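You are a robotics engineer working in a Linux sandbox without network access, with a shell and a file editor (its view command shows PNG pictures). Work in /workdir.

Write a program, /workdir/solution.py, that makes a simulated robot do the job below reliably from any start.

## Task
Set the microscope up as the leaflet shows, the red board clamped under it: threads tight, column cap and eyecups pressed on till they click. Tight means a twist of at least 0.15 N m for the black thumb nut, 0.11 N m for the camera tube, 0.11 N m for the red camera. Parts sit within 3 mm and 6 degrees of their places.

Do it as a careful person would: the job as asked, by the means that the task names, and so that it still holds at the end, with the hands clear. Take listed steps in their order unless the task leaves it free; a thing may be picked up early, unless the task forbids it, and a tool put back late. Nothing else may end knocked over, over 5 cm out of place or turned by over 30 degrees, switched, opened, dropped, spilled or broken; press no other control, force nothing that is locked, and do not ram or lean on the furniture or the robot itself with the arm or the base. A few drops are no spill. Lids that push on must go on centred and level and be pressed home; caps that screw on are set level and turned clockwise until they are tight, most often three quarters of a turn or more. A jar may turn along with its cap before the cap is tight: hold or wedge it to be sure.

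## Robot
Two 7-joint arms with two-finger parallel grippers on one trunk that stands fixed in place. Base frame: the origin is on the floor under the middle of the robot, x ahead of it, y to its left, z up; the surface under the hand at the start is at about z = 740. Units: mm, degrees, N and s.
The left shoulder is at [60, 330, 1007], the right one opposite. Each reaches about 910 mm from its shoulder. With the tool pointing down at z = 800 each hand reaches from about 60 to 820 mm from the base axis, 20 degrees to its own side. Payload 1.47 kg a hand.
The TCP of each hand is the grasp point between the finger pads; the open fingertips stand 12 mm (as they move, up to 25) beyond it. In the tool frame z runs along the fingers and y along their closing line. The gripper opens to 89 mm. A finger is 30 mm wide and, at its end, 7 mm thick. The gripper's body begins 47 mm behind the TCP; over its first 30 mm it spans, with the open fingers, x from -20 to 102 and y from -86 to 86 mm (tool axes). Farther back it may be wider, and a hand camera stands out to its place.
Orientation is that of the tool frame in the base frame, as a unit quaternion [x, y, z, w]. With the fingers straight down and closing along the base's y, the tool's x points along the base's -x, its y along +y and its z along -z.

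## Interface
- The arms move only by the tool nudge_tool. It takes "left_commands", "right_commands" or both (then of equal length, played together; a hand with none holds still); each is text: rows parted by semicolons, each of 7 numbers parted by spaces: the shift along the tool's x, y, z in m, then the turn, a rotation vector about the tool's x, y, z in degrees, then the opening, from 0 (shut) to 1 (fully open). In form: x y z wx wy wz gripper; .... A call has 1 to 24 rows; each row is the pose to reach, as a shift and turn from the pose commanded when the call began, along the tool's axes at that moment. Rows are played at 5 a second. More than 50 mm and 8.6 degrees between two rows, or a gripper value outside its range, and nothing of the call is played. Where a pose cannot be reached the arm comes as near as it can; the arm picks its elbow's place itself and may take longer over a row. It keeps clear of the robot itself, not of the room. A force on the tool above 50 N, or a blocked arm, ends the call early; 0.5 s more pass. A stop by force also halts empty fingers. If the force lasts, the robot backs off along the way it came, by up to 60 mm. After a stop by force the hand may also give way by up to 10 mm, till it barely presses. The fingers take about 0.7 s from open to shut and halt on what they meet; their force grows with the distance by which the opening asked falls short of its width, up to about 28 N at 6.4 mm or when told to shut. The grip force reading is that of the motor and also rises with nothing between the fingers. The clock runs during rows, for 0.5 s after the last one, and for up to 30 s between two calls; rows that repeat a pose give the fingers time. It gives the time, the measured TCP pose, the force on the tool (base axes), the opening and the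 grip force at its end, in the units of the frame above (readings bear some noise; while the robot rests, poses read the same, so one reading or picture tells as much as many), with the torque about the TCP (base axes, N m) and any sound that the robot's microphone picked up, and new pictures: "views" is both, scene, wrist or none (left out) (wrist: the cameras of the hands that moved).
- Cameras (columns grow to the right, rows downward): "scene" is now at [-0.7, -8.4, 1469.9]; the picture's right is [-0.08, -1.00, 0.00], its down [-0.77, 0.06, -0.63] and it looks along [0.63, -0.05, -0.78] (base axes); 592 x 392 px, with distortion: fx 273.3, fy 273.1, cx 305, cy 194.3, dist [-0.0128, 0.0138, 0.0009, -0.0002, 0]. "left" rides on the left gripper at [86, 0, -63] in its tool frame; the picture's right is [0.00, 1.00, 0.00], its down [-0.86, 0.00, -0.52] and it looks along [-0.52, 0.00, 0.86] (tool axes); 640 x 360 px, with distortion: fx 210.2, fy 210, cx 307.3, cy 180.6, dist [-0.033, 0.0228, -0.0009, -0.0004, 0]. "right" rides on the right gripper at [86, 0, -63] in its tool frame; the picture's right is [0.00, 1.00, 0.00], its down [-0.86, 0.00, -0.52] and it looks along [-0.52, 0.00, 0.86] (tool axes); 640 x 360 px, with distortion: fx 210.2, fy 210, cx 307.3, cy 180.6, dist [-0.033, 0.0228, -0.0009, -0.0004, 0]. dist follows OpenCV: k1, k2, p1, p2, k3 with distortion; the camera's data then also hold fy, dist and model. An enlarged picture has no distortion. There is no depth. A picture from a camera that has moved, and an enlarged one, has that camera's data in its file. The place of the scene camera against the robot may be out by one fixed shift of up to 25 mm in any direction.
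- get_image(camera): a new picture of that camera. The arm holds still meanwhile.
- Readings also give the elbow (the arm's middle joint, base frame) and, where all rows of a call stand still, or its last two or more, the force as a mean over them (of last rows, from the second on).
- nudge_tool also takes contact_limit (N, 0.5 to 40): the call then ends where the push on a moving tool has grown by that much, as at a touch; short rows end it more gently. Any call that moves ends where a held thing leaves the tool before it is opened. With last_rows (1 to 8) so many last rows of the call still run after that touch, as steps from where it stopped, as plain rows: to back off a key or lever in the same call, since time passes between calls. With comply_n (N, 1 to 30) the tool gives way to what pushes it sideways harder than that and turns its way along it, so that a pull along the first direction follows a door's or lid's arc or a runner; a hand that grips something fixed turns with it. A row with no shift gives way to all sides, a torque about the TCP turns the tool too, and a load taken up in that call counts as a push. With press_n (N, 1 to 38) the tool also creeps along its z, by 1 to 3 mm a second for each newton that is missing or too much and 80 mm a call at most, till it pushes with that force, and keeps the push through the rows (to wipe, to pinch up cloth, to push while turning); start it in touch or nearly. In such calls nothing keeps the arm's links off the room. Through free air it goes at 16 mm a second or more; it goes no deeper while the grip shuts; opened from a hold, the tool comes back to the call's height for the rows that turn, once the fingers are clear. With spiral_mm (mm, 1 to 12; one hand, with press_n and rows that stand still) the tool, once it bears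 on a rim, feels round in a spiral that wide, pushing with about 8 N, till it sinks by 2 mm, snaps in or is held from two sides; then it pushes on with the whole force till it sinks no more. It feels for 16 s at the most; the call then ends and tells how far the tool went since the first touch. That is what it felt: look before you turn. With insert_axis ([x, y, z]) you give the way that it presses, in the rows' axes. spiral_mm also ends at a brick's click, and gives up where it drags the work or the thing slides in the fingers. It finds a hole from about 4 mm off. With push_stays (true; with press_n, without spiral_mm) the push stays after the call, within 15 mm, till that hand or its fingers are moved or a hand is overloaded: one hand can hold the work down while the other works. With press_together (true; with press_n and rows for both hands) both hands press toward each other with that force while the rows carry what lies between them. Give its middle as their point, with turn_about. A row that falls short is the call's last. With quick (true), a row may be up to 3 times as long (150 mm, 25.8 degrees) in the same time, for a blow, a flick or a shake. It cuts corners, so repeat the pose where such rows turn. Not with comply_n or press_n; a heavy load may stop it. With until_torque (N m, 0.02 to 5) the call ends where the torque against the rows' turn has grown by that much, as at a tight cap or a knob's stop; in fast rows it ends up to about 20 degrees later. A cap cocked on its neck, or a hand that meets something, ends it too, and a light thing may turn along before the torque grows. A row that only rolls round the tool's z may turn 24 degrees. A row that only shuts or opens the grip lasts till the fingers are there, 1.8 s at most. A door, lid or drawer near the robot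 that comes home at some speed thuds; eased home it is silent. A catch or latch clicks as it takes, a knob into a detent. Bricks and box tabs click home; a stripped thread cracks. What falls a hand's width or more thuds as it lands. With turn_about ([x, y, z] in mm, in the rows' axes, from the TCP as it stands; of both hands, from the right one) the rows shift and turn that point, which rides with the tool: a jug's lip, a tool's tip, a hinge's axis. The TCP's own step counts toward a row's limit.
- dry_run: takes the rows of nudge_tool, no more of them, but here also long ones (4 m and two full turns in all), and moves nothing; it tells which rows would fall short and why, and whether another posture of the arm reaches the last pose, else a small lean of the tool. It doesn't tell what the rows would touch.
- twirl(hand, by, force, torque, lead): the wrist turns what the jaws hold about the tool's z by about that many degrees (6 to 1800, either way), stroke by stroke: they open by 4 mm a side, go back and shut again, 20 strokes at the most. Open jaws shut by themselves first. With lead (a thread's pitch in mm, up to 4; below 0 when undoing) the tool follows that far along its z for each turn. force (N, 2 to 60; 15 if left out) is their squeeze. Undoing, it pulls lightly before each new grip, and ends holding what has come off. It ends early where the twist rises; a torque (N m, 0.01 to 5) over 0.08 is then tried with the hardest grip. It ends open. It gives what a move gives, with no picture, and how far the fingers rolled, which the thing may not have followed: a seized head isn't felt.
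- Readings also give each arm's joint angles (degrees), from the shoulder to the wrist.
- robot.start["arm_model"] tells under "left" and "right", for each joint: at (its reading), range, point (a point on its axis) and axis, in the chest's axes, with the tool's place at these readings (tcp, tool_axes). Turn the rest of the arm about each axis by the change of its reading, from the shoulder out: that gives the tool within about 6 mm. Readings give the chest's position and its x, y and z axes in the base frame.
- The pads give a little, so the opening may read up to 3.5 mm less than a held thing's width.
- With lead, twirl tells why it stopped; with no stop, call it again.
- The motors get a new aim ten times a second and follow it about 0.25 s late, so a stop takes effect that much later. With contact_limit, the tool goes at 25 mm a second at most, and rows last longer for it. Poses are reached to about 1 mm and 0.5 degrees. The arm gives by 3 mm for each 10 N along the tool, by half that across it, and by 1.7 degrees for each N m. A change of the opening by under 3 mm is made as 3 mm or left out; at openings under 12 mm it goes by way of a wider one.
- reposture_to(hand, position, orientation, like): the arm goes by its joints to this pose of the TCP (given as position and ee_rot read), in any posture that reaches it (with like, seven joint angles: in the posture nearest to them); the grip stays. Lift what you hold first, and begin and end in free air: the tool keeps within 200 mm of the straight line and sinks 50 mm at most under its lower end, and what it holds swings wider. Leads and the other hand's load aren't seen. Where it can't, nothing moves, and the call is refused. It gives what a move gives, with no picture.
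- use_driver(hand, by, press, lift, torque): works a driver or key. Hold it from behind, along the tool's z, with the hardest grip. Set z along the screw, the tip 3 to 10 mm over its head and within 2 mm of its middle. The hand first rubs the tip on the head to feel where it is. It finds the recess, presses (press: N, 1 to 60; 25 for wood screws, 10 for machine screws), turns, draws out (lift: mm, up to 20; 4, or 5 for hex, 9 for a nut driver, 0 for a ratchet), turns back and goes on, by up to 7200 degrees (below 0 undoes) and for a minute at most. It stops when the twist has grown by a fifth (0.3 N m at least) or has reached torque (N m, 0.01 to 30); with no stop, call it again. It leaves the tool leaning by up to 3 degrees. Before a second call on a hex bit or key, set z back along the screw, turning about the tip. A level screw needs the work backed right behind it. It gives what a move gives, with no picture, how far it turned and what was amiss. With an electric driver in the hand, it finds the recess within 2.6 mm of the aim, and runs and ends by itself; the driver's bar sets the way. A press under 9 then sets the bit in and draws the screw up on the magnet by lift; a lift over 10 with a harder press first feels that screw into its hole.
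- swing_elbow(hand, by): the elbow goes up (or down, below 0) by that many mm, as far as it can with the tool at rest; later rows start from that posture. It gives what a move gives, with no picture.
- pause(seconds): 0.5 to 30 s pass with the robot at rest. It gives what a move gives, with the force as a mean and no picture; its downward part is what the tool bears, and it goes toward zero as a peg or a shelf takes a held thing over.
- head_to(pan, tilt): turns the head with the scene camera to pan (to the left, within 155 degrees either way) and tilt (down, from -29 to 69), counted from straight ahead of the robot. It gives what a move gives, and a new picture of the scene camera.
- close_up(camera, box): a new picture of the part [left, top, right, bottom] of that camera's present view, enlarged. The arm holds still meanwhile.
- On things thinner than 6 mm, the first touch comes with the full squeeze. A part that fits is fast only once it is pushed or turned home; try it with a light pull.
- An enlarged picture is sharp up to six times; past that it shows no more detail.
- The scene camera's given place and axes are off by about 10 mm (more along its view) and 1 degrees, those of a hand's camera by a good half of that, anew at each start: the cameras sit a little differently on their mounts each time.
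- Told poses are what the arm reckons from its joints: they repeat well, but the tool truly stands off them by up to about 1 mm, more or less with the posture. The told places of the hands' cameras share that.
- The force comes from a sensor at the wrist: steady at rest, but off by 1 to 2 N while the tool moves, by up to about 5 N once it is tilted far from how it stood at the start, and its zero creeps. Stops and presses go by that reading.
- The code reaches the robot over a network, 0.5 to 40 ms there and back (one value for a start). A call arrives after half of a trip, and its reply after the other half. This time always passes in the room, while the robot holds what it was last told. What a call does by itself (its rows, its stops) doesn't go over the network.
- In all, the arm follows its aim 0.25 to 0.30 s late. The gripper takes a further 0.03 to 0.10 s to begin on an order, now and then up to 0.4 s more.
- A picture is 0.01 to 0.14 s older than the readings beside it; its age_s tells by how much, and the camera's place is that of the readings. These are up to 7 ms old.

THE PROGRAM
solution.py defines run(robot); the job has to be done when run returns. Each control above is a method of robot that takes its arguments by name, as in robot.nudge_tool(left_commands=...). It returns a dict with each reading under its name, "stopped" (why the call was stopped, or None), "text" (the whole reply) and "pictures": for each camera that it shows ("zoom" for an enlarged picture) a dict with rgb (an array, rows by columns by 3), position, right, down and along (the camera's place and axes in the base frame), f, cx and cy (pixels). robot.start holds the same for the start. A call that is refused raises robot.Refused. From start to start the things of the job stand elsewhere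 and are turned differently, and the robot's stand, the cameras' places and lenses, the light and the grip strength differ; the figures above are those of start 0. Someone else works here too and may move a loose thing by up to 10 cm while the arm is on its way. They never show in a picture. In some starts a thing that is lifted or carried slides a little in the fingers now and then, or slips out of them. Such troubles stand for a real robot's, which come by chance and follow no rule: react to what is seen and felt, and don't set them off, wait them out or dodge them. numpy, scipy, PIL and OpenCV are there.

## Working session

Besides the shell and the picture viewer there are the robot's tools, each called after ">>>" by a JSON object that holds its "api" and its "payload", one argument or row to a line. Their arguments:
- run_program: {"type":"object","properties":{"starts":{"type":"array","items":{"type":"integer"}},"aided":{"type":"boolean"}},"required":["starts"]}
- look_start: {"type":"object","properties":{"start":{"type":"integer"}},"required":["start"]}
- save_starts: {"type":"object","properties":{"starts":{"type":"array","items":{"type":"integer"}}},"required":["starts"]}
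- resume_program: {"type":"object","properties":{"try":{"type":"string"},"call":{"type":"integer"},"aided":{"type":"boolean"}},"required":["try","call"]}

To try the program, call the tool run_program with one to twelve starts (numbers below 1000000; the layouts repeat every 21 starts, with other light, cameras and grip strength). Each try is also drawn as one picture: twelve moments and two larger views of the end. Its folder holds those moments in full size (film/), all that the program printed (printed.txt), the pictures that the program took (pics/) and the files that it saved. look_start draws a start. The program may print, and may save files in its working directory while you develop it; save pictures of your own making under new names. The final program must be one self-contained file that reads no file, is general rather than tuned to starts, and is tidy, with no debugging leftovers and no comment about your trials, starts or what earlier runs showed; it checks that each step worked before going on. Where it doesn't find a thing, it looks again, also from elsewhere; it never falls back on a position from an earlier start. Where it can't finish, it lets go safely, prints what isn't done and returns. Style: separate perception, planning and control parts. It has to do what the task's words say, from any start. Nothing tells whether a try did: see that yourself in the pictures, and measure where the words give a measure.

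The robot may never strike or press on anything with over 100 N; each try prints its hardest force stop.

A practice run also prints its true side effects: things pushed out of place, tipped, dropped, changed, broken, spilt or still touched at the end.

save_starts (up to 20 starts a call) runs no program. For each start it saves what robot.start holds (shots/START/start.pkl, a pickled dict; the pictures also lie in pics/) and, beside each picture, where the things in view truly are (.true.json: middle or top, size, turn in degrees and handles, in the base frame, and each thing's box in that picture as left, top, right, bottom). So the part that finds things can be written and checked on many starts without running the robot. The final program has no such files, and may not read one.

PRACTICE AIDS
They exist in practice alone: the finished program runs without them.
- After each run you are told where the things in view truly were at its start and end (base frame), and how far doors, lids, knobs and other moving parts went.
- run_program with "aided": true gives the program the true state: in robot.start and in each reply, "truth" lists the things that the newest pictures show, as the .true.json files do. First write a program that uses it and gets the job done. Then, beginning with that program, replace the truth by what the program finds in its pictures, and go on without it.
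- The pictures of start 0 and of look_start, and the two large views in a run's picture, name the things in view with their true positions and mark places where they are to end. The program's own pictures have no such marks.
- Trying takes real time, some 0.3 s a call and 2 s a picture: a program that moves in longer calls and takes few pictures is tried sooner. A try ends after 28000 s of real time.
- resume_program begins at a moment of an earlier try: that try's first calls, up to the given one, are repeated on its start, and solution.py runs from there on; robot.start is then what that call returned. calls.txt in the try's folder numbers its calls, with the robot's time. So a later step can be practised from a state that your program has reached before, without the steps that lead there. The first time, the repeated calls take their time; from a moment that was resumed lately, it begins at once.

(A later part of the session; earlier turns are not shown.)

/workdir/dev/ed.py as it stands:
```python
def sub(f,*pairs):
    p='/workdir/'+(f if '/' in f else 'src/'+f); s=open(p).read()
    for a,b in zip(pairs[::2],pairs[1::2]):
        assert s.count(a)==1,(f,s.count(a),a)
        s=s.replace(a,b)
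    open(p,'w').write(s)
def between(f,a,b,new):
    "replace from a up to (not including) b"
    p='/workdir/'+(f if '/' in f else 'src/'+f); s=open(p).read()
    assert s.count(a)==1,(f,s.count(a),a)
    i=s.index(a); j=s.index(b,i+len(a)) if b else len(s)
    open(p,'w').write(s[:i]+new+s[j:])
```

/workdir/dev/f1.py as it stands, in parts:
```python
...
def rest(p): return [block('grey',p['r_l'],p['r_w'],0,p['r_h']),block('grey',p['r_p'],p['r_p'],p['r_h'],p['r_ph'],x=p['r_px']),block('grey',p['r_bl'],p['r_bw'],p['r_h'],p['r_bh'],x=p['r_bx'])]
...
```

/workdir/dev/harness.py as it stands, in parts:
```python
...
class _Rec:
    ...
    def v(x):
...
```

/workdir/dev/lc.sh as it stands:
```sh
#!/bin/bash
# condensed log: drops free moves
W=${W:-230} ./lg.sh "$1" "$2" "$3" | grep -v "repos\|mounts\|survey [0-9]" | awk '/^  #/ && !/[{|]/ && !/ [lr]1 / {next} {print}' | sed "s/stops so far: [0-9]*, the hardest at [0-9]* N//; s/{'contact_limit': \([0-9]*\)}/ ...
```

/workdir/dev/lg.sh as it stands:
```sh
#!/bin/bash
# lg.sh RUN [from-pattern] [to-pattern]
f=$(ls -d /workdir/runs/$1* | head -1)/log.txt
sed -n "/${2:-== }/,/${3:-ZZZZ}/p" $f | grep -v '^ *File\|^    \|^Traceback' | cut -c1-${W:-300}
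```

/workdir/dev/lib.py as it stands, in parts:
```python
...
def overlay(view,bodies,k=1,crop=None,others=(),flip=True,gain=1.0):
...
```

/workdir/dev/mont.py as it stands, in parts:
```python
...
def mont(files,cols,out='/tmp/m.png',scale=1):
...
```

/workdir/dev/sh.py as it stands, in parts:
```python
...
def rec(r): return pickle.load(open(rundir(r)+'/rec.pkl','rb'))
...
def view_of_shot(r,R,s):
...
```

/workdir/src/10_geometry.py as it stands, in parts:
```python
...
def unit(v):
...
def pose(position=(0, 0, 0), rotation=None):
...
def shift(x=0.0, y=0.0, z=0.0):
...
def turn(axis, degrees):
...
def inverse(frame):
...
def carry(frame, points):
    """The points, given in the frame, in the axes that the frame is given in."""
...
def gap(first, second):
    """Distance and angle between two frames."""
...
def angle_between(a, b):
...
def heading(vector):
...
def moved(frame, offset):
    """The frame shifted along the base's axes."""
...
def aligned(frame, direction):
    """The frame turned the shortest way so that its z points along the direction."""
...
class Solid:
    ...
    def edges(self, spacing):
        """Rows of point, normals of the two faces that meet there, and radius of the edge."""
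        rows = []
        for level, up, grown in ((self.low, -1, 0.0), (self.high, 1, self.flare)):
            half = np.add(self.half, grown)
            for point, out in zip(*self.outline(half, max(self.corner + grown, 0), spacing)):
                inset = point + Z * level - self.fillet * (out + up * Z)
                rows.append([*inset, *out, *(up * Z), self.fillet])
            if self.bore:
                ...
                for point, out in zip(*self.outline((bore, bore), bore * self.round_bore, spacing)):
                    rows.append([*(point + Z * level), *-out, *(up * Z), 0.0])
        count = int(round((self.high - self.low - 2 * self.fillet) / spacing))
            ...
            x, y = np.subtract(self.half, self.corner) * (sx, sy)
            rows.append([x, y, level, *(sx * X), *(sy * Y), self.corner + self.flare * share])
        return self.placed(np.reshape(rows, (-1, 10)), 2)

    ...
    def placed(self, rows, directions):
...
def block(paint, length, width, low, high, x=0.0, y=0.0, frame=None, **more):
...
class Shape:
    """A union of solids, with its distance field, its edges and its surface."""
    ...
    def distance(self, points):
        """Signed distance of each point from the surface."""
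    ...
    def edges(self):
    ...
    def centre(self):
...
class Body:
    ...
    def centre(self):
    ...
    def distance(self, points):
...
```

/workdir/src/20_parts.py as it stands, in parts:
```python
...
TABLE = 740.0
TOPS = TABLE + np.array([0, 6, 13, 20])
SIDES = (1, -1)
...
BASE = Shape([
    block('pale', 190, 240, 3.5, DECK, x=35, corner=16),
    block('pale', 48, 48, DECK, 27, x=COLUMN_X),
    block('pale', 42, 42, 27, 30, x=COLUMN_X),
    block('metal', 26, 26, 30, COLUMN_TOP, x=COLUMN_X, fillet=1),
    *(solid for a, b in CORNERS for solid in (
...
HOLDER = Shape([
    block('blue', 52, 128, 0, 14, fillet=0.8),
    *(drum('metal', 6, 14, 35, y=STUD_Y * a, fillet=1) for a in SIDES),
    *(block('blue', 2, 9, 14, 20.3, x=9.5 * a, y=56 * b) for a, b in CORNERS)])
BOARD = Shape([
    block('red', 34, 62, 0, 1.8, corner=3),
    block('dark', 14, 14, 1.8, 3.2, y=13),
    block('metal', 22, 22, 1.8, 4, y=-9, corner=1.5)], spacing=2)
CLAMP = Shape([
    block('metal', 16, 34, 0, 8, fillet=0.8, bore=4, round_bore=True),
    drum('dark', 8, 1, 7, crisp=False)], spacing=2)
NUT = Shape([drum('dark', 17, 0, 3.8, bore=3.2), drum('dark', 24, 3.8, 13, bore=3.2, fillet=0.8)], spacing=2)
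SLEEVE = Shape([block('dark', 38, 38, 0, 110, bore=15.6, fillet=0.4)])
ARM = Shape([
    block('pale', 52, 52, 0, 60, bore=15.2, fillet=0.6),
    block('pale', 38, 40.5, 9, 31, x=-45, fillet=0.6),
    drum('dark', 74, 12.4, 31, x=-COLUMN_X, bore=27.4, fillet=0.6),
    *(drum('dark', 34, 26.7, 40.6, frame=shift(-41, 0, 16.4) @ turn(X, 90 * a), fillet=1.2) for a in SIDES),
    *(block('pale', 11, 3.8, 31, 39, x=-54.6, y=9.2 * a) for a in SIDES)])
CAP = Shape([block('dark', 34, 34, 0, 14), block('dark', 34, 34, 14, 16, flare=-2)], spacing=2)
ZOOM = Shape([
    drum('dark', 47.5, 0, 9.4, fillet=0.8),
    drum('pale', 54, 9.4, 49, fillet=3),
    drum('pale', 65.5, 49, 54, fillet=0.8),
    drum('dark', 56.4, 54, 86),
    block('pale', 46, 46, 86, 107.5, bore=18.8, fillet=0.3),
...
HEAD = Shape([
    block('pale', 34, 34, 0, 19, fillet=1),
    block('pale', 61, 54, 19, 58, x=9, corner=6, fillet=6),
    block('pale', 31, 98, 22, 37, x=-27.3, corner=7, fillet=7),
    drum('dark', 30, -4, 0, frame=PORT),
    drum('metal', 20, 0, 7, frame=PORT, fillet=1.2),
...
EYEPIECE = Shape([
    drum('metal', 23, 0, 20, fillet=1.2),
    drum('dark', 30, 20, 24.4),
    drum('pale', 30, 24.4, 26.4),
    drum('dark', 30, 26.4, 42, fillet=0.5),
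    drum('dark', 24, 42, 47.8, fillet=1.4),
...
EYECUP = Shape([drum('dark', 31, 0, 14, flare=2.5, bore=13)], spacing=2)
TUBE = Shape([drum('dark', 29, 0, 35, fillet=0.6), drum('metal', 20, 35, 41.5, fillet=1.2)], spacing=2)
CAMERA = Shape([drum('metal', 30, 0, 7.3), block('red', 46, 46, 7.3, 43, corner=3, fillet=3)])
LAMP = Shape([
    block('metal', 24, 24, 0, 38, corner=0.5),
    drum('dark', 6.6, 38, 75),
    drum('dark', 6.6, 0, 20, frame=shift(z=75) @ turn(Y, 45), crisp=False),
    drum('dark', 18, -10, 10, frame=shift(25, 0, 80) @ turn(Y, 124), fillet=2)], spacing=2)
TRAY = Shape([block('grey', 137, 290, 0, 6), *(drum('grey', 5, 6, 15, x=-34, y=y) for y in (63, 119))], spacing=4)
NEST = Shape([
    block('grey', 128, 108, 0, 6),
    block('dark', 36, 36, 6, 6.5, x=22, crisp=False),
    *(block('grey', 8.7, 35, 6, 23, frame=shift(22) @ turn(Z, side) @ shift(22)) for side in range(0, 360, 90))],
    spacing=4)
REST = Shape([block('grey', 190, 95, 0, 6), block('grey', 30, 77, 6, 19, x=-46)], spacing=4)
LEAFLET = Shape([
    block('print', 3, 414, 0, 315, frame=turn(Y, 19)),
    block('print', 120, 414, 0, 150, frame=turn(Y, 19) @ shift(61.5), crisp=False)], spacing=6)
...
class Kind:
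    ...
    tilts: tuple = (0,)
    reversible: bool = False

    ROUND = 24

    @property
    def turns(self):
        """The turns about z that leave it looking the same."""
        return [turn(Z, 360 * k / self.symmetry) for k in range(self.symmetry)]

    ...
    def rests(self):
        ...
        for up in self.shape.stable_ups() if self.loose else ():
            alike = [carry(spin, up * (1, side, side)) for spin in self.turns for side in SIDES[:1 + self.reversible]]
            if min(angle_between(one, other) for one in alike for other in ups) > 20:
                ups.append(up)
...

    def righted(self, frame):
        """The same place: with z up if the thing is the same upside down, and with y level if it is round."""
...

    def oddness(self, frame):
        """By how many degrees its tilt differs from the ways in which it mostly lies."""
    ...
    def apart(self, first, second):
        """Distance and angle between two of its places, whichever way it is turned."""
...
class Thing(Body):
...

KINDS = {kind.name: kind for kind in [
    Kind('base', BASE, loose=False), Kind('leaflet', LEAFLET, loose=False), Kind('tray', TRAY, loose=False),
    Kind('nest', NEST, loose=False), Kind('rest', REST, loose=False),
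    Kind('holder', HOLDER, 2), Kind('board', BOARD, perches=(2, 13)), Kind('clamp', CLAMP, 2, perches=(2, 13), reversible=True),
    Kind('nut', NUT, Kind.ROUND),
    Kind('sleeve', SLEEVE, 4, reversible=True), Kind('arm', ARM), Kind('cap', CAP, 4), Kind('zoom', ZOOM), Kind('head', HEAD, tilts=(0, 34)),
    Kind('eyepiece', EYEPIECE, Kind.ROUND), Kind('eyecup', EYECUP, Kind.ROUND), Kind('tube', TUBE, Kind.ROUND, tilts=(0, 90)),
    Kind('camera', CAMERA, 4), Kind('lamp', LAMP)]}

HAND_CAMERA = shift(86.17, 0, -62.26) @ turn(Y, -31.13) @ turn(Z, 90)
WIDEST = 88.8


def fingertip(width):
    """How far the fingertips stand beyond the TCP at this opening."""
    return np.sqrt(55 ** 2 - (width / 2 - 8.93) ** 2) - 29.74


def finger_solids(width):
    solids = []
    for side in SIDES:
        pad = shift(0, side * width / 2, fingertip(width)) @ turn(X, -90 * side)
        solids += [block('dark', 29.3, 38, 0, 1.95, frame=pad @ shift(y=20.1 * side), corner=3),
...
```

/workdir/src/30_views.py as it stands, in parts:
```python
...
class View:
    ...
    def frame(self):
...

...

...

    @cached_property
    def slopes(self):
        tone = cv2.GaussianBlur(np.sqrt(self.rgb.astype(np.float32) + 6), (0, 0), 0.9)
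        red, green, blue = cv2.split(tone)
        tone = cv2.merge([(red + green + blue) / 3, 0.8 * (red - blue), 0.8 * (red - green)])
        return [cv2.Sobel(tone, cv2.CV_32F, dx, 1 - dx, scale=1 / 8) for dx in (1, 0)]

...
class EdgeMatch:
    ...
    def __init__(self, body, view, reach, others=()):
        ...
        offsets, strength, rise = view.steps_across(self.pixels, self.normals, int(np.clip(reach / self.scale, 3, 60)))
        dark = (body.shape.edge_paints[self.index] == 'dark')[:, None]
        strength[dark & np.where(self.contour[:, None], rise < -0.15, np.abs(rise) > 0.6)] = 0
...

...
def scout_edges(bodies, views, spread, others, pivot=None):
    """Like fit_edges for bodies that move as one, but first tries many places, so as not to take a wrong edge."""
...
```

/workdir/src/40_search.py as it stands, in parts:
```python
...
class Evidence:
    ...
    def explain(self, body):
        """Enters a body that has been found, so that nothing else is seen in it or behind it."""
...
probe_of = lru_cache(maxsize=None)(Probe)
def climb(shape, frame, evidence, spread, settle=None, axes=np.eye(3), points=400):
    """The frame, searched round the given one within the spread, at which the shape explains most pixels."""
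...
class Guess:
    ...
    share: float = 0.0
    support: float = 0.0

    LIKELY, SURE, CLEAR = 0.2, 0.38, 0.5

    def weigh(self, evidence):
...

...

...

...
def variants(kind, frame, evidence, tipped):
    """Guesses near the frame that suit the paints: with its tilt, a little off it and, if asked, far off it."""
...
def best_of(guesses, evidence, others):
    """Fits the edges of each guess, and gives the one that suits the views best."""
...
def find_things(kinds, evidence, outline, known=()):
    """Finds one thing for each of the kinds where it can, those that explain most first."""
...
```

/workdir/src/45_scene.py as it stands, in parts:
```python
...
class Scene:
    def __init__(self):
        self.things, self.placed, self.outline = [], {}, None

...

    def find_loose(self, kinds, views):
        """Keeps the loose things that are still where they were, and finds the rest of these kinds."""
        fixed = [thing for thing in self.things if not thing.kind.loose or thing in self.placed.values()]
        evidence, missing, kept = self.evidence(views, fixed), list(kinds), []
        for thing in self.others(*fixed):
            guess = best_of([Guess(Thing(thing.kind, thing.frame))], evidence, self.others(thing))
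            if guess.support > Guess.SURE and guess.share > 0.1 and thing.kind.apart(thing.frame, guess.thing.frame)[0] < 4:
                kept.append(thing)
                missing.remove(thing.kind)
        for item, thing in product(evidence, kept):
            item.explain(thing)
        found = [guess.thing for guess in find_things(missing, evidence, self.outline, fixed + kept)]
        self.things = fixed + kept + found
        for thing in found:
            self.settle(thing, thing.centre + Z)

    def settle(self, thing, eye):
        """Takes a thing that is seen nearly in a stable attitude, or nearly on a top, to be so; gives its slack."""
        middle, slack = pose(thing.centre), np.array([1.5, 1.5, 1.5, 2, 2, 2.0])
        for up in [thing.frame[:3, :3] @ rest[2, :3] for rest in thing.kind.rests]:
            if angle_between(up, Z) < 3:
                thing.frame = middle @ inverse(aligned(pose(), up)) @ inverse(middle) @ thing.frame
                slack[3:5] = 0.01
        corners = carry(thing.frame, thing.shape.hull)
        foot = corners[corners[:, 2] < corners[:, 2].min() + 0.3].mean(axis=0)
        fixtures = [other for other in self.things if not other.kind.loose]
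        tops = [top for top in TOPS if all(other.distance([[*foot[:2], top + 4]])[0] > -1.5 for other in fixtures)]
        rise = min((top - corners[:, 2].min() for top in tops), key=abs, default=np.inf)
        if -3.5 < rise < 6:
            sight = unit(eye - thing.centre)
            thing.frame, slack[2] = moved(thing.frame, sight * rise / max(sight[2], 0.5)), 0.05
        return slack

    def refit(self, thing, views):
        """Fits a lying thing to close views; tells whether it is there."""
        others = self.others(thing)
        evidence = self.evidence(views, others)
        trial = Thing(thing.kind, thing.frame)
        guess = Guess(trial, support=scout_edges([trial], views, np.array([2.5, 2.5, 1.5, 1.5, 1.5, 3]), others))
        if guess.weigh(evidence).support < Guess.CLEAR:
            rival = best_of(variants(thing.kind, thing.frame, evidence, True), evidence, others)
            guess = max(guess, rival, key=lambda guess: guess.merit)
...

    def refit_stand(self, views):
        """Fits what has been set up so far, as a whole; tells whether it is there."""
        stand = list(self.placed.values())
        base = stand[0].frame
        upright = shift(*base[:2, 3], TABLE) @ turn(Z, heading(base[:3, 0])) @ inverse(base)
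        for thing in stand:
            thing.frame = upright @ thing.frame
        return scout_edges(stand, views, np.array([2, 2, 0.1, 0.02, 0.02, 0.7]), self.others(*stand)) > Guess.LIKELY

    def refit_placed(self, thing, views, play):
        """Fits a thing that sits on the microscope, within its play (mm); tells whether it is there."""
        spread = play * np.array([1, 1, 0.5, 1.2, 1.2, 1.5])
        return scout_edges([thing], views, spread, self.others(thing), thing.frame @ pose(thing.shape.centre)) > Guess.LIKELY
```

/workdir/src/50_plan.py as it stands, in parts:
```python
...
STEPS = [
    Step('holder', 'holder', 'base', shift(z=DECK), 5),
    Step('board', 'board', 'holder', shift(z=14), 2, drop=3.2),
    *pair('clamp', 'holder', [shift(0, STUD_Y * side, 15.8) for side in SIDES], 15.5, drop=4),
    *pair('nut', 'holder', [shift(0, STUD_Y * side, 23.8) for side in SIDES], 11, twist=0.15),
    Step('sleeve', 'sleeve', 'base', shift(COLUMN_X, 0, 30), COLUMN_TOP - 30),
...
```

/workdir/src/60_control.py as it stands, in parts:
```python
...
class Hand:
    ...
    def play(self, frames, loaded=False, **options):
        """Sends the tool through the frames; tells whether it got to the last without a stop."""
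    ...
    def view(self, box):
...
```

```bash
cd /workdir/dev; cp -r ../src /workdir/dev/src_ctx5; export OMP_NUM_THREADS=1 OPENBLAS_NUM_THREADS=1
python3 - <<'E'
from ed import *
sub('20_parts.py',"SLEEVE = Shape([block('dark', 38, 38, 0, 110, bore=15.6, fillet=0.4)])",
"SLEEVE = Shape([block('dark', 38, 38, 0, 110, bore=15.3, fillet=0.4), block('dark', 33, 33, 2.2, 107.8, bore=13.5)])")
sub('10_geometry.py','''        """Rows of point, normals of the two faces that meet there, and radius of the edge."""
''','''        """Rows of point, normals of the two faces that meet there, radius, and whether it is a dark outer edge."""
        dark = self.paint == 'dark'
''',"rows.append([*inset, *out, *(up * Z), self.fillet])","rows.append([*inset, *out, *(up * Z), self.fillet, dark])",
"rows.append([*(point + Z * level), *-out, *(up * Z), 0.0])","rows.append([*(point + Z * level), *-out, *(up * Z), 0.0, False])",
"self.corner + self.flare * share])\n        return self.placed(np.reshape(rows, (-1, 10)), 2)","self.corner + self.flare * share, dark])\n        return self.placed(np.reshape(rows, (-1, 11)), 2)",
'''    @cached_property
    def edge_paints(self):
        return np.concatenate([np.full(len(s.edges(self.spacing)), s.paint) for s in self.solids if s.crisp])

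''','')
sub('30_views.py',"dark = (body.shape.edge_paints[self.index] == 'dark')[:, None]","dark = body.shape.edges[self.index, 10:] > 0")
E
cat > s1.py <<'E'
from sh import *
ims=[]
for r,ks in (('017_start1',(12,13,14)),('017_start8',(12,13,14)),('017_start0',(12,13,14,15)),('017_start9',(12,13,14))):
    R=rec(r); st=R['states']['sleeve']; prior=np.array([f for n,f in st['things'] if n=='sleeve'][0])
    for k in ks:
        s=R['shots'][k]; v=view_of_shot(r,R,s); O=[Thing(KINDS[n],f) for n,f in s['others']]
        t=Thing(KINDS['sleeve'],prior.copy())
        if 'held' in s['tag']:
            pv=view_of_shot(r,R,R['shots'][k-1]); t.frame=v.tool@inverse(pv.tool@shift(z=65))@prior
            q=scout_edges([t],[v],np.array([2,.3,1,.3,2,.3]),O,v.tool)
        else: q=scout_edges([t],[v],np.array([2.5,2.5,1.5,1.5,1.5,3]),O)
        print(r,k,s['tag'],'%.2f'%q,t.centre,'tilt %.1f'%angle_between(t.frame[:3,2],Z),'prior tilt %.1f'%angle_between(prior[:3,2],Z))
        if k in (13,14) : ims.append(cv2.resize(overlay(v,[t],others=O,gain=1.5),(420,236),interpolation=cv2.INTER_AREA))
mont(ims,4)
E
python3 s1.py
```

```text
017_start1 12 lie sleeve 0.87 [894.32 179.95 794.16] tilt 0.2 prior tilt 0.0
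017_start1 13 lie sleeve 0.81 [894.27 180.34 793.63] tilt 0.2 prior tilt 0.0
017_start1 14 held sleeve 0.64 [ 700.28  -38.63 1034.19] tilt 0.3 prior tilt 0.0
017_start8 12 lie sleeve 0.77 [645.03 176.6  795.68] tilt 0.7 prior tilt 0.0
017_start8 13 lie sleeve 0.77 [645.8  174.99 794.18] tilt 0.2 prior tilt 0.0
017_start8 14 lie sleeve 0.84 [646.45 176.14 793.68] tilt 0.6 prior tilt 0.0
017_start0 12 lie sleeve 0.82 [465.11 262.03 793.95] tilt 0.2 prior tilt 0.0
017_start0 13 lie sleeve 0.80 [465.36 261.71 794.4 ] tilt 0.2 prior tilt 0.0
017_start0 14 lie sleeve 0.82 [465.47 261.47 794.04] tilt 0.1 prior tilt 0.0
017_start0 15 held sleeve 0.73 [ 683.37  -91.03 1035.73] tilt 15.0 prior tilt 0.0
017_start9 12 lie sleeve 0.30 [484.37 139.35 795.52] tilt 2.7 prior tilt 3.8
017_start9 13 lie sleeve 0.26 [487.54 140.63 795.23] tilt 2.6 prior tilt 3.8
017_start9 14 held sleeve 0.10 [ 705.18   61.17 1032.28] tilt 4.7 prior tilt 3.8
```

```bash
cd /workdir/dev; W=260 ./lc.sh 017_start9 "== cap" "== zoom" | tail -14; echo; W=300 ./lc.sh 017_start9 "== left eyecup" "== right eyecup" | head -24; grep -h "left the tool" ../runs/01*/log.txt | head -3 | cut -c1-420
```

```text
 refit cap True (448.3 -107.3 753.6) tilt 13.8 d (-0.4 2.0 0.6) a1.8 q(0.57 0.37) s24
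 refit cap True (448.8 -107.6 751.1) tilt 8.9 d (0.5 -0.3 -2.5) a4.9 q(0.41 0.40 0.59 0.38 0.39 0.48 0.28 0.49 0.64) s25
  #89 t198 l10 p(449.1 -103.0 772.0) F(0.8 -0.4 0.5) T(0.08 0.14 -0.02) w48.8 g0 c6 
  #90 t199 l1 p(449.2 -103.0 772.1) F(0.6 -0.3 0.4) T(0.06 0.14 -0.02) w34.0 g27  
 held True (0.6 -0.0 0.1 0.1 -0.1 -0.1) q(0.55) s26
 stand True base (600.0 59.0 740.1 0.0 0.0 0.1) q(0.51) s28
  #97 t212 l13 p(690.9 60.2 979.7) F(1.6 -0.4 -0.4) T(0.06 0.10 0.01) w34.0 g28 c5 row10 TOUCH
 lower left 6.1
  #98 t216 l15 p(692.4 60.6 967.7) F(-9.2 2.9 34.8) T(0.24 0.11 0.09) w34.0 g28 {'press_n': 35} heard: snap
  #99 t217 l1 p(692.4 60.6 967.7) F(5.9 -1.4 21.1) T(0.16 -0.09 0.08) w34.0 g28  
  #100 t218 l1 p(692.3 60.6 967.5) F(0.5 -0.2 -0.9) T(0.04 0.05 0.01) w41.2 g0  
 placed cap True (-2.5 0.1 0.4 0.1 1.5 0.0) q(0.48) s29
 check felt (2.9 1.5 -5.7 -0.1 -1.7 -0.1) seen (0.4 1.6 -5.4 -0.0 -0.2 -0.0) q(0.48) s29
== zoom  call 104  real 331s

== left eyecup  call 220  real 613s
 plan 0.9s right w35 g7/0.6 (761,-227,740 l7 r171 o49)>(538,89,1048 l22 r61 o42)
 refit eyecup True (760.8 -225.7 747.0) tilt 0.0 d (-1.2 2.0 0.0) a0.0 q(0.68 0.67) s64
 refit eyecup True (759.9 -226.2 747.0) tilt 0.0 d (-0.9 -0.5 0.0) a0.0 q(0.49 0.29 0.40 0.46 0.25 0.32 0.41 0.48 0.67) s65
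  #226 t500 r10 p(757.0 -226.8 768.9) F(0.0 0.3 0.4) T(-0.04 0.02 -0.02) w48.8 g0 c6 
  #227 t501 r1 p(757.0 -226.7 769.3) F(-0.2 0.2 1.2) T(-0.04 0.00 -0.02) w17.2 g28  
 !! TROUBLE the fingers did not get hold of it
  #228 t502 r1 p(756.9 -226.7 769.3) F(0.2 0.1 0.6) T(-0.02 0.03 -0.02) w26.0 g2  
 !! TROUBLE no hand can take it
 plan 1.4s right w35 g0/0.0 (514,-441,741 l4 r126 o49)>(538,89,1048 l29 r215 o42)
 refit eyecup True (512.4 -440.3 747.0) tilt 0.0 d (-2.2 1.5 -1.3) a4.8 q(0.70 0.71) s90
 refit eyecup True (512.5 -440.3 747.0) tilt 0.0 d (0.0 0.0 0.0) a0.0 q(0.74 0.74) s91
  #293 t650 r10 p(512.8 -440.4 768.4) F(0.2 0.1 0.2) T(-0.01 0.04 -0.01) w49.6 g0 c6 
  #294 t652 r1 p(512.9 -440.3 768.9) F(0.3 0.3 1.9) T(-0.01 0.01 -0.01) w16.8 g28  
 !! TROUBLE the fingers did not get hold of it
  #295 t652 r1 p(512.5 -440.2 768.5) F(0.1 0.5 0.4) T(-0.06 0.03 -0.01) w25.6 g1  
 !! TROUBLE left eyecup
== right eyecup  call 326  real 914s
  #45 t92 nudge r16 p(564.4 -112.7 873.9) F(0.3 0.0 0.2) T(-0.01 0.04 0.02) w0.0 g21  stopped in row 14 (right hand): the held thing left the tool; the commanded pose is now the measured one
  #304 t551 nudge l17 p(472.1 45.8 1101.8) F(0.0 0.5 0.1) T(-0.06 0.00 -0.04) w0.0 g22  heard: thud | stopped in row 11 (left hand): the held thing left the tool; the commanded pose is now the measured one
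  #530 t954 nudge r24 p(470.9 -118.5 955.7) F(-0.3 -0.4 0.2) T(0.06 -0.05 -0.05) w0.0 g20  heard: thud | stopped in row 10 (right hand): the held thing left the tool; the commanded pose is now the measured one
```

```bash
cd /workdir/dev; W=330 ./lc.sh 017_start9 "== sleeve" "== cap" | grep -v refit | head -36
```

```text
== sleeve  call 36  real 174s
 plan 0.5s left w38 g27/2.2 (481,135,741 l24 r145 o52)>(700,60,769 l27 r27 o45)
  #42 t89 l10 p(489.3 132.0 845.4) F(-1.8 -0.2 1.5) T(-0.07 -0.30 -0.11) w52.0 g0 c6 
  #43 t90 l1 p(489.1 132.2 844.9) F(-2.0 -0.1 1.5) T(-0.10 -0.32 -0.12) w38.0 g28  
 held True (0.8 -0.1 0.6 0.1 -0.7 -0.0) q(0.88) s14
 stand True base (601.7 59.7 740.0 0.0 -0.0 0.2) q(0.73) s16
  #50 t107 l20 p(686.1 60.6 969.4) F(4.6 -0.9 -3.4) T(-0.01 -0.09 0.03) w38.0 g27 c5 row11 TOUCH
 lower left 93.7
  #51 t120 l3 p(686.3 60.9 890.7) F(8.1 -1.7 -2.8) T(0.03 0.00 0.04) w38.0 g28 {'press_n': 10, 'spiral_mm': 4} 
  #52 t121 l1 p(686.3 60.9 890.3) F(6.1 -1.0 -2.6) T(-0.03 -0.01 0.02) w38.0 g28  
  #53 t122 l1 p(686.2 60.8 880.2) F(6.5 -1.1 -2.6) T(-0.03 0.02 -0.05) w38.0 g27  
  #54 t124 l6 p(686.2 60.7 875.0) F(2.1 -0.3 -0.7) T(-0.06 -0.02 0.01) w38.0 g28 c5 row6 TOUCH
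 lower left -0.7
  #55 t124 l1 p(686.2 60.7 875.0) F(6.2 -1.6 -3.5) T(-0.37 -0.08 -0.12) w38.0 g27  
  #56 t126 l1 p(685.7 60.6 875.3) F(1.0 -0.1 -1.7) T(0.03 0.04 0.00) w45.2 g0  
 placed sleeve True (-0.6 0.3 0.1 0.1 0.6 0.1) q(0.72) s17
 check felt (1.3 0.4 -0.7 -0.1 -0.4 0.0) seen (0.7 0.7 -0.6 -0.0 0.2 0.2) q(0.72) s17
== arm  call 60  real 236s
 plan 0.1s left w52 g21/0.9 (801,504,744 l20 r182 o66)>(698,60,879 l22 r206 o59)
  #66 t144 l10 p(792.7 508.5 797.8) F(0.7 0.1 -1.2) T(-0.02 0.07 -0.01) w66.0 g0 c6 
  #67 t146 l1 p(793.0 509.5 798.4) F(0.5 -0.1 -0.8) T(-0.03 0.37 -0.06) w52.0 g28  
 held True (-0.1 -0.2 1.2 -0.2 -0.6 -0.0) q(0.58) s20
 stand True base (600.1 59.3 740.0 0.0 0.0 0.0) q(0.74) s22
  #73 t157 l20 p(688.5 59.8 994.2) F(2.5 1.6 -5.7) T(0.11 -0.12 -0.02) w52.0 g28 c5 row10 TOUCH
 lower left 60.0
  #74 t170 l3 p(689.2 60.1 933.2) F(0.3 0.5 -3.9) T(0.03 -0.03 0.00) w52.0 g28 {'press_n': 10, 'spiral_mm': 4} the left tool went since the first touch: [0.2, 0.0, -0.2] | row3 it sank and bears again, or is held from two sides; the commanded pose is now the measured one
  #75 t171 l1 p(689.2 60.1 933.3) F(-0.1 0.2 -6.1) T(0.03 0.00 0.01) w52.0 g27  
  #76 t171 l1 p(689.1 59.9 939.2) F(0.7 -0.2 -6.2) T(0.03 0.01 -0.03) w52.0 g28  
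  #77 t173 l6 p(689.2 60.0 933.2) F(-1.1 0.6 -2.2) T(0.09 0.10 0.01) w52.0 g28 c5 
 lower left -1.0
  #78 t174 l1 p(689.1 60.1 933.2) F(3.3 -0.7 -3.8) T(-0.11 0.05 -0.04) w52.0 g28  
  #79 t176 l1 p(689.2 60.0 933.4) F(0.6 -0.1 -1.4) T(0.02 0.02 0.01) w58.8 g0  
 placed arm True (-1.0 -0.6 -0.4 -0.2 0.4 0.0) q(0.55) s23
 check felt (1.7 1.3 -1.0 0.2 -0.1 1.1) seen (0.7 0.7 -1.4 -0.0 0.3 1.2) q(0.55) s23
== cap  call 83  real 288s
```

```bash
cd /workdir/dev; export OMP_NUM_THREADS=1 OPENBLAS_NUM_THREADS=1
python3 - <<'E'
from ed import *
# ---- kinds
sub('20_parts.py',"    reversible: bool = False\n\n    ROUND","    reversible: bool = False\n    soft: bool = False\n\n    ROUND",
'''    def righted(self, frame):''','''    @cached_property
    def ups(self):
        """All the directions, in its own frame, that point up in a stable attitude."""
        return np.array([up for rest in self.rests for up in self.alike(rest[2, :3])])

    def alike(self, direction):
        return [carry(spin, direction * (1, side, side)) for spin in self.turns for side in SIDES[:1 + self.reversible]]

    def levelled(self, frame):
        """The frame turned about the thing's middle into the nearest stable attitude."""
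        up, middle = frame[:3, :3] @ self.ups[(self.ups @ frame[2, :3]).argmax()], pose(carry(frame, self.shape.centre))
        return middle @ inverse(aligned(pose(), up)) @ inverse(middle) @ frame

    def unrest(self, frame):
        """By how many degrees it is out of the nearest stable attitude."""
        return gap(frame, self.levelled(frame))[1]

    def righted(self, frame):''',
'''            alike = [carry(spin, up * (1, side, side)) for spin in self.turns for side in SIDES[:1 + self.reversible]]
            if min(angle_between(one, other) for one in alike for other in ups) > 20:''','''            if min(angle_between(one, other) for one in self.alike(up) for other in ups) > 20:''')
between('20_parts.py',"KINDS = {kind.name","HAND_CAMERA =",'''KINDS = {kind.name: kind for kind in [
    Kind('base', BASE, loose=False),
    Kind('leaflet', LEAFLET, loose=False),
    Kind('tray', TRAY, loose=False),
    Kind('nest', NEST, loose=False),
    Kind('rest', REST, loose=False),
    Kind('holder', HOLDER, 2),
    Kind('board', BOARD, perches=(2, 13)),
    Kind('clamp', CLAMP, 2, perches=(2, 13), reversible=True),
    Kind('nut', NUT, Kind.ROUND),
    Kind('sleeve', SLEEVE, 4, reversible=True),
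    Kind('arm', ARM),
    Kind('cap', CAP, 4),
    Kind('zoom', ZOOM),
    Kind('head', HEAD, tilts=(0, 34)),
    Kind('eyepiece', EYEPIECE, Kind.ROUND),
    Kind('eyecup', EYECUP, Kind.ROUND, soft=True),
    Kind('tube', TUBE, Kind.ROUND, tilts=(0, 90)),
    Kind('camera', CAMERA, 4),
    Kind('lamp', LAMP)]}

''')
# ---- guesses
sub('40_search.py','''    support: float = 0.0

    LIKELY''','''    support: float = 0.0
    poise: float = 1.0

    LIKELY''','''    @property
    def odds(self):
        return 1 - 0.2 * min(self.thing.kind.oddness(self.thing.frame) / 30, 1)
''','''    def prop(self, others):
        """Discounts a guess that is out of balance, the more if it has nothing to lean on."""
        points = carry(self.thing.frame, probe_of(self.thing.shape, 200).points[:3].T)
        near = [other for other in others if np.linalg.norm(other.centre - points[0]) < other.shape.radius + 150]
        leans = any(other.distance(points).min() < 4 for other in near)
        self.poise = np.interp(self.thing.kind.unrest(self.thing.frame), (3, 8), (1, 0.9 if leans else 0.5))
        return self

    @property
    def odds(self):
        return self.poise * (1 - 0.2 * min(self.thing.kind.oddness(self.thing.frame) / 30, 1))
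''',"        guess.weigh(evidence)\n    return max(guesses, key=lambda guess: guess.merit)","        guess.weigh(evidence).prop(others)\n    return max(guesses, key=lambda guess: guess.merit)")
between('45_scene.py',"    def find_loose(","    def refit_stand(",'''    def find_loose(self, kinds, views):
        """Keeps the loose things that are still where they were and seeks the rest; tells whether all are sure."""
        fixed = [thing for thing in self.things if not thing.kind.loose or thing in self.placed.values()]
        evidence, missing, kept, unsure = self.evidence(views, fixed), list(kinds), [], []
        for thing in self.others(*fixed):
            guess = best_of([Guess(Thing(thing.kind, thing.frame))], evidence, self.others(thing))
            still = thing.kind.apart(thing.frame, guess.thing.frame)[0] < 4
            if still and guess.support * guess.poise > Guess.SURE and guess.share > 0.1:
                kept.append(thing)
                missing.remove(thing.kind)
            else:
                unsure.append(replace(guess, thing=thing))
        for item, thing in product(evidence, kept):
            item.explain(thing)
        found = find_things(missing, evidence, self.outline, fixed + kept)
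        for guess in found:
            self.settle(guess.thing, guess.thing.centre + Z)
        elsewhere = [old for old in unsure if all(
            new.thing.kind is not old.thing.kind or old.thing.kind.apart(old.thing.frame, new.thing.frame)[0] > 12
            for new in found)]
        ranked = [(guess.support, guess.thing) for guess in found]
        ranked += [(max(old.support * old.poise, Guess.SURE * (old.thing in self.sighted)), old.thing) for old in elsewhere]
        sure = 0
        for support, thing in sorted(ranked, key=lambda item: -item[0]):
            if thing.kind in missing:
                missing.remove(thing.kind)
                kept.append(thing)
                sure += support < Guess.SURE
        self.things = fixed + kept
        return not missing and not sure

    def settle(self, thing, eye):
        """Takes a thing that is seen nearly in a stable attitude, or nearly on a top, to be so; gives its slack."""
        slack = np.array([1.5, 1.5, 1.5, 2, 2, 2.0])
        if thing.kind.unrest(thing.frame) < 3:
            thing.frame, slack[3:5] = thing.kind.levelled(thing.frame), 0.01
        corners = carry(thing.frame, thing.shape.hull)
        foot = corners[corners[:, 2] < corners[:, 2].min() + 0.3].mean(axis=0)
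        fixtures = [other for other in self.things if not other.kind.loose]
        tops = [top for top in TOPS if all(other.distance([[*foot[:2], top + 4]])[0] > -1.5 for other in fixtures)]
        rise = min((top - corners[:, 2].min() for top in tops), key=abs, default=np.inf)
        if -3.5 < rise < 6:
            sight = unit(eye - thing.centre)
            thing.frame, slack[2] = moved(thing.frame, sight * rise / max(sight[2], 0.5)), 0.05
        return slack

    def refit(self, thing, views):
        """Fits a lying thing to close views; tells whether it is there."""
        def worth(guess):
            return guess.support * guess.poise

        kind, others, guesses = thing.kind, self.others(thing), []
        evidence = self.evidence(views, others)
        for frame in [thing.frame, kind.levelled(thing.frame)][:1 + (kind.unrest(thing.frame) > 1.5)]:
            trial = Thing(kind, frame)
            support = scout_edges([trial], views, np.array([2.5, 2.5, 1.5, 1.5, 1.5, 3]), others)
            guesses.append(Guess(trial, support=support).weigh(evidence).prop(others))
        guess = max(guesses, key=worth)
        if worth(guess) < Guess.CLEAR:
            rivals = variants(kind, thing.frame, evidence, True)
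            best_of(rivals, evidence, others)
            guess = max([guess, *(rival for rival in rivals if worth(rival) > 1.15 * worth(guess))], key=worth)
        if guess.support < (Guess.FAIR if guess.share > 0.02 else Guess.CLEAR):
            return False
        thing.frame = kind.righted(guess.thing.frame)
        scout_edges([thing], views[-1:], self.settle(thing, views[-1].eye), others)
        self.sighted.add(thing)
        return True

    def refit_held(self, thing, view):
        """Fits a thing between the pads, where it can only have slid or turned; tells whether it is seen."""
        tool, others, expected, best = view.tool, self.others(thing), thing.frame, 0.0
        for scale, slide in ((1, 0), (2.5, 0), (1, 4), (1, 10)):
            trial = Thing(thing.kind, expected)
            if slide:
                spread = (slide, 0, slide, 0, 2 * slide, 0)
                trial.frame = climb(trial.shape, trial.frame, self.evidence([view], others), spread, axes=tool[:3, :3])
            spread = np.array([2 * scale, 0.3, scale, 0.3, 2 * scale, 0.3])
            support = scout_edges([trial], [view], spread, others, tool)
            if support > max(1.2 * best, Guess.SURE if slide else Guess.LIKELY):
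                best, thing.frame = support, trial.frame
            if best > Guess.CLEAR:
                break
        return best > 0

''')
sub('45_scene.py',"        sure = 0\n        for support","        doubts = 0\n        for support","sure += support < Guess.SURE","doubts += support < Guess.SURE","return not missing and not sure","return not missing and not doubts",
"self.things, self.placed, self.outline = [], {}, None","self.things, self.placed, self.sighted, self.outline = [], {}, set(), None")
sub('40_search.py',"LIKELY, SURE, CLEAR = 0.2, 0.38, 0.5","LIKELY, FAIR, SURE, CLEAR = 0.2, 0.28, 0.38, 0.5")
between('45_scene.py',"    def refit_stand(",None,'''    def refit_stand(self, views):
        """Fits what has been set up so far, as a whole; tells whether it is there."""
        stand = list(self.placed.values())
        base = stand[0].frame
        upright = shift(*base[:2, 3], TABLE) @ turn(Z, heading(base[:3, 0])) @ inverse(base)
        expected, best = [upright @ thing.frame for thing in stand], 0.0
        for scale in (1, 3, 8):
            trials = [Thing(thing.kind, frame) for thing, frame in zip(stand, expected)]
            spread = np.array([2 * scale, 2 * scale, 0.1, 0.02, 0.02, 0.7 * scale])
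            support = scout_edges(trials, views, spread, self.others(*stand))
            if support > max(1.2 * best, Guess.LIKELY):
                best = support
                for thing, trial in zip(stand, trials):
                    thing.frame = trial.frame
            if best > Guess.SURE:
                break
        return best > 0

    def refit_placed(self, things, views, play):
        """Fits a thing on the microscope, with those that it bears, within its play (mm; across, along its z)."""
        spread = np.array([play[0], play[0], play[1], 1.2 * play[0], 1.2 * play[0], 1.5 * play[0]])
        return scout_edges(things, views, spread, self.others(*things), things[0].frame @ pose(things[0].shape.centre))
''')
E
cat > d3.py <<'E'
"""d3.py RUN...: survey detector on recorded runs"""
from sh import *
for r in sys.argv[1:]:
    R=rec(r); S=[s for s in R['shots'] if s['tag']=='survey'][:12]; V=[view_of_shot(r,R,s) for s in S]
    st=R['states']['holder']
    for i,v in enumerate(V): v.camera.table_colour=np.array(st['hands'][i//6]['colour'])
    sc=Scene(); sc.things=[Thing(KINDS[n],np.array(f)) for n,f in st['things'] if not KINDS[n].loose]; sc.placed={'base':[t for t in sc.things if t.kind.name=='base'][0]}; sc.outline=np.array(st['outline'])
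    t=time.time(); ok=sc.find_loose([KINDS[s.kind] for s in STEPS],V)
    print(r,ok,'%.0fs'%(time.time()-t),len(sc.things),[(t.kind.name,t.centre.round().tolist(),round(angle_between(t.frame[:3,2],Z)),round(t.kind.unrest(t.frame))) for t in sc.things if t.kind.unrest(t.frame)>1 or t.kind.name=='sleeve'])
E
python3 d3.py 017_start9; cat d1.py; ls ../runs | head -20
```

```text
017_start9 False 61s 24 [('sleeve', [483.0, 142.0, 795.0], 0, 0), ('arm', [751.0, 493.0, 777.0], 8, 8), ('eyecup', [513.0, -442.0, 748.0], 5, 5), ('cap', [449.0, -108.0, 751.0], 7, 7)]
from sv import *
from tr import truth
M=pickle.load(open('MF.pkl','rb')); C=pickle.load(open('CF.pkl','rb'))
TN={'holder':'blue board holder','board':'red logic board','clamp':'toe clamp','sleeve':'height sleeve','zoom':'zoom body','eyepiece':'eyepiece','lamp':'spot lamp','nut':'black thumb nut','cap':'column cap','eyecup':'rubber eyecup','head':'binocular head','arm':'focus arm'}
LOOSE='holder board clamp clamp nut nut sleeve arm cap zoom head eyepiece eyepiece eyecup eyecup tube camera lamp lamp'.split()
def detect(s):
    ps=[p for p in slog(s) if p['tag']=='survey']; vs=[View(p,M[s,p['cam']]) for p in ps]
    out=table_outline([Evidence(v,C[s,p['cam']]) for v,p in zip(vs,ps)])
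    ev=[Evidence(v,C[s,p['cam']],out) for v,p in zip(vs,ps)]
    F=find_things([k for k in KINDS.values() if not k.loose],ev,out)
    fs=[]
    for cam in('left','right'):
        fv=[View(p,M[s,cam]) for p in slog(s) if p['tag']=='finger' and p['cam']==cam]; b=Body(Shape(finger_solids(88.75),2.),fv[0].told@inverse(HAND_CAMERA)); fs+=[(b,v) for v in fv]
    T=[f.thing for f in F if f.thing.kind.name!='leaflet']
    q=fit_edges(fs+[(t,v) for t in T for v in views_of(t,ev,12)],[FreeMount(M[s,c]) for c in('left','right')]+[FreeBody([t],(8,8,.5,.1,.1,3)) for t in T],stages=COARSE_TO_FINE+COARSE_TO_FINE[-1:])
    print('q%.2f'%q,twist_of(M[s,'left']),twist_of(M[s,'right'])) if len(sys.argv)==2 else 0
    ev=[Evidence(v,C[s,p['cam']],out) for v,p in zip(vs,ps)]
    for e in ev:
        for f in F: e.explain(f.thing)
    G=find_things([KINDS[n] for n in LOOSE],ev,out,[f.thing for f in F])
    pickle.dump(out,open('/workdir/dev/det/o%d.pkl'%s,'wb'))
    return vs,F,G
def report(s,F,G,full=False):
    T=truth(s); o=[]
    for g in F+G:
        n=g.thing.kind.name; c=g.thing.centre; tilt=angle_between(g.thing.frame[:3,2],Z)
        ts=sorted([t for t in T if t['name']==TN.get(n)],key=lambda t:np.linalg.norm(c-t['centre']))
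        e=np.linalg.norm(c-ts[0]['centre']) if ts else 0; dt=abs(tilt-ts[0]['tilt']) if ts else (abs(tilt-90) if n=='tube' else tilt)
        if n in('eyecup','eyepiece') and e>30 and len(ts)<2: e=0; dt=tilt
        if full or e>(12 if n in('arm','head') else 6) or dt>8 or g.share<.2 or g.support<.33: o.append('%s(%d,%d,%d) e%.0f t%.0f/%s s%.2f q%.2f'%(n,*c,e,tilt,ts[0]['tilt'] if ts else '-',g.share,g.support))
    print(s,len(F),len(G),'; '.join(o),flush=True)
if __name__=='__main__':
    for s in map(int,sys.argv[1:]):
        t=time.time(); vs,F,G=detect(s); report(s,F,G,len(sys.argv)==2); print('  %.0fs'%(time.time()-t),end=' ')
        pickle.dump([(g.thing.kind.name,g.thing.frame) for g in F+G],open('/workdir/dev/det/%d.pkl'%s,'wb'))
        if len(sys.argv)==2:
            print({k.name:[int(angle_between(r[:3,2],Z)) for r in k.rests] for k in KINDS.values()})
            mont([overlay(vs[i],[g.thing for g in F+G]) for i in [5,4,3,0,1,2,9,10,11,8,7,6]],3,scale=.8)
002_start1
003_start1
004_start1
005_start1
006_start8
007_start0
007_start1
007_start2
007_start3
007_start4
007_start5
007_start6
007_start7
007_start8
007_start9
008_start10
008_start11
008_start12
008_start13
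008_start14
```

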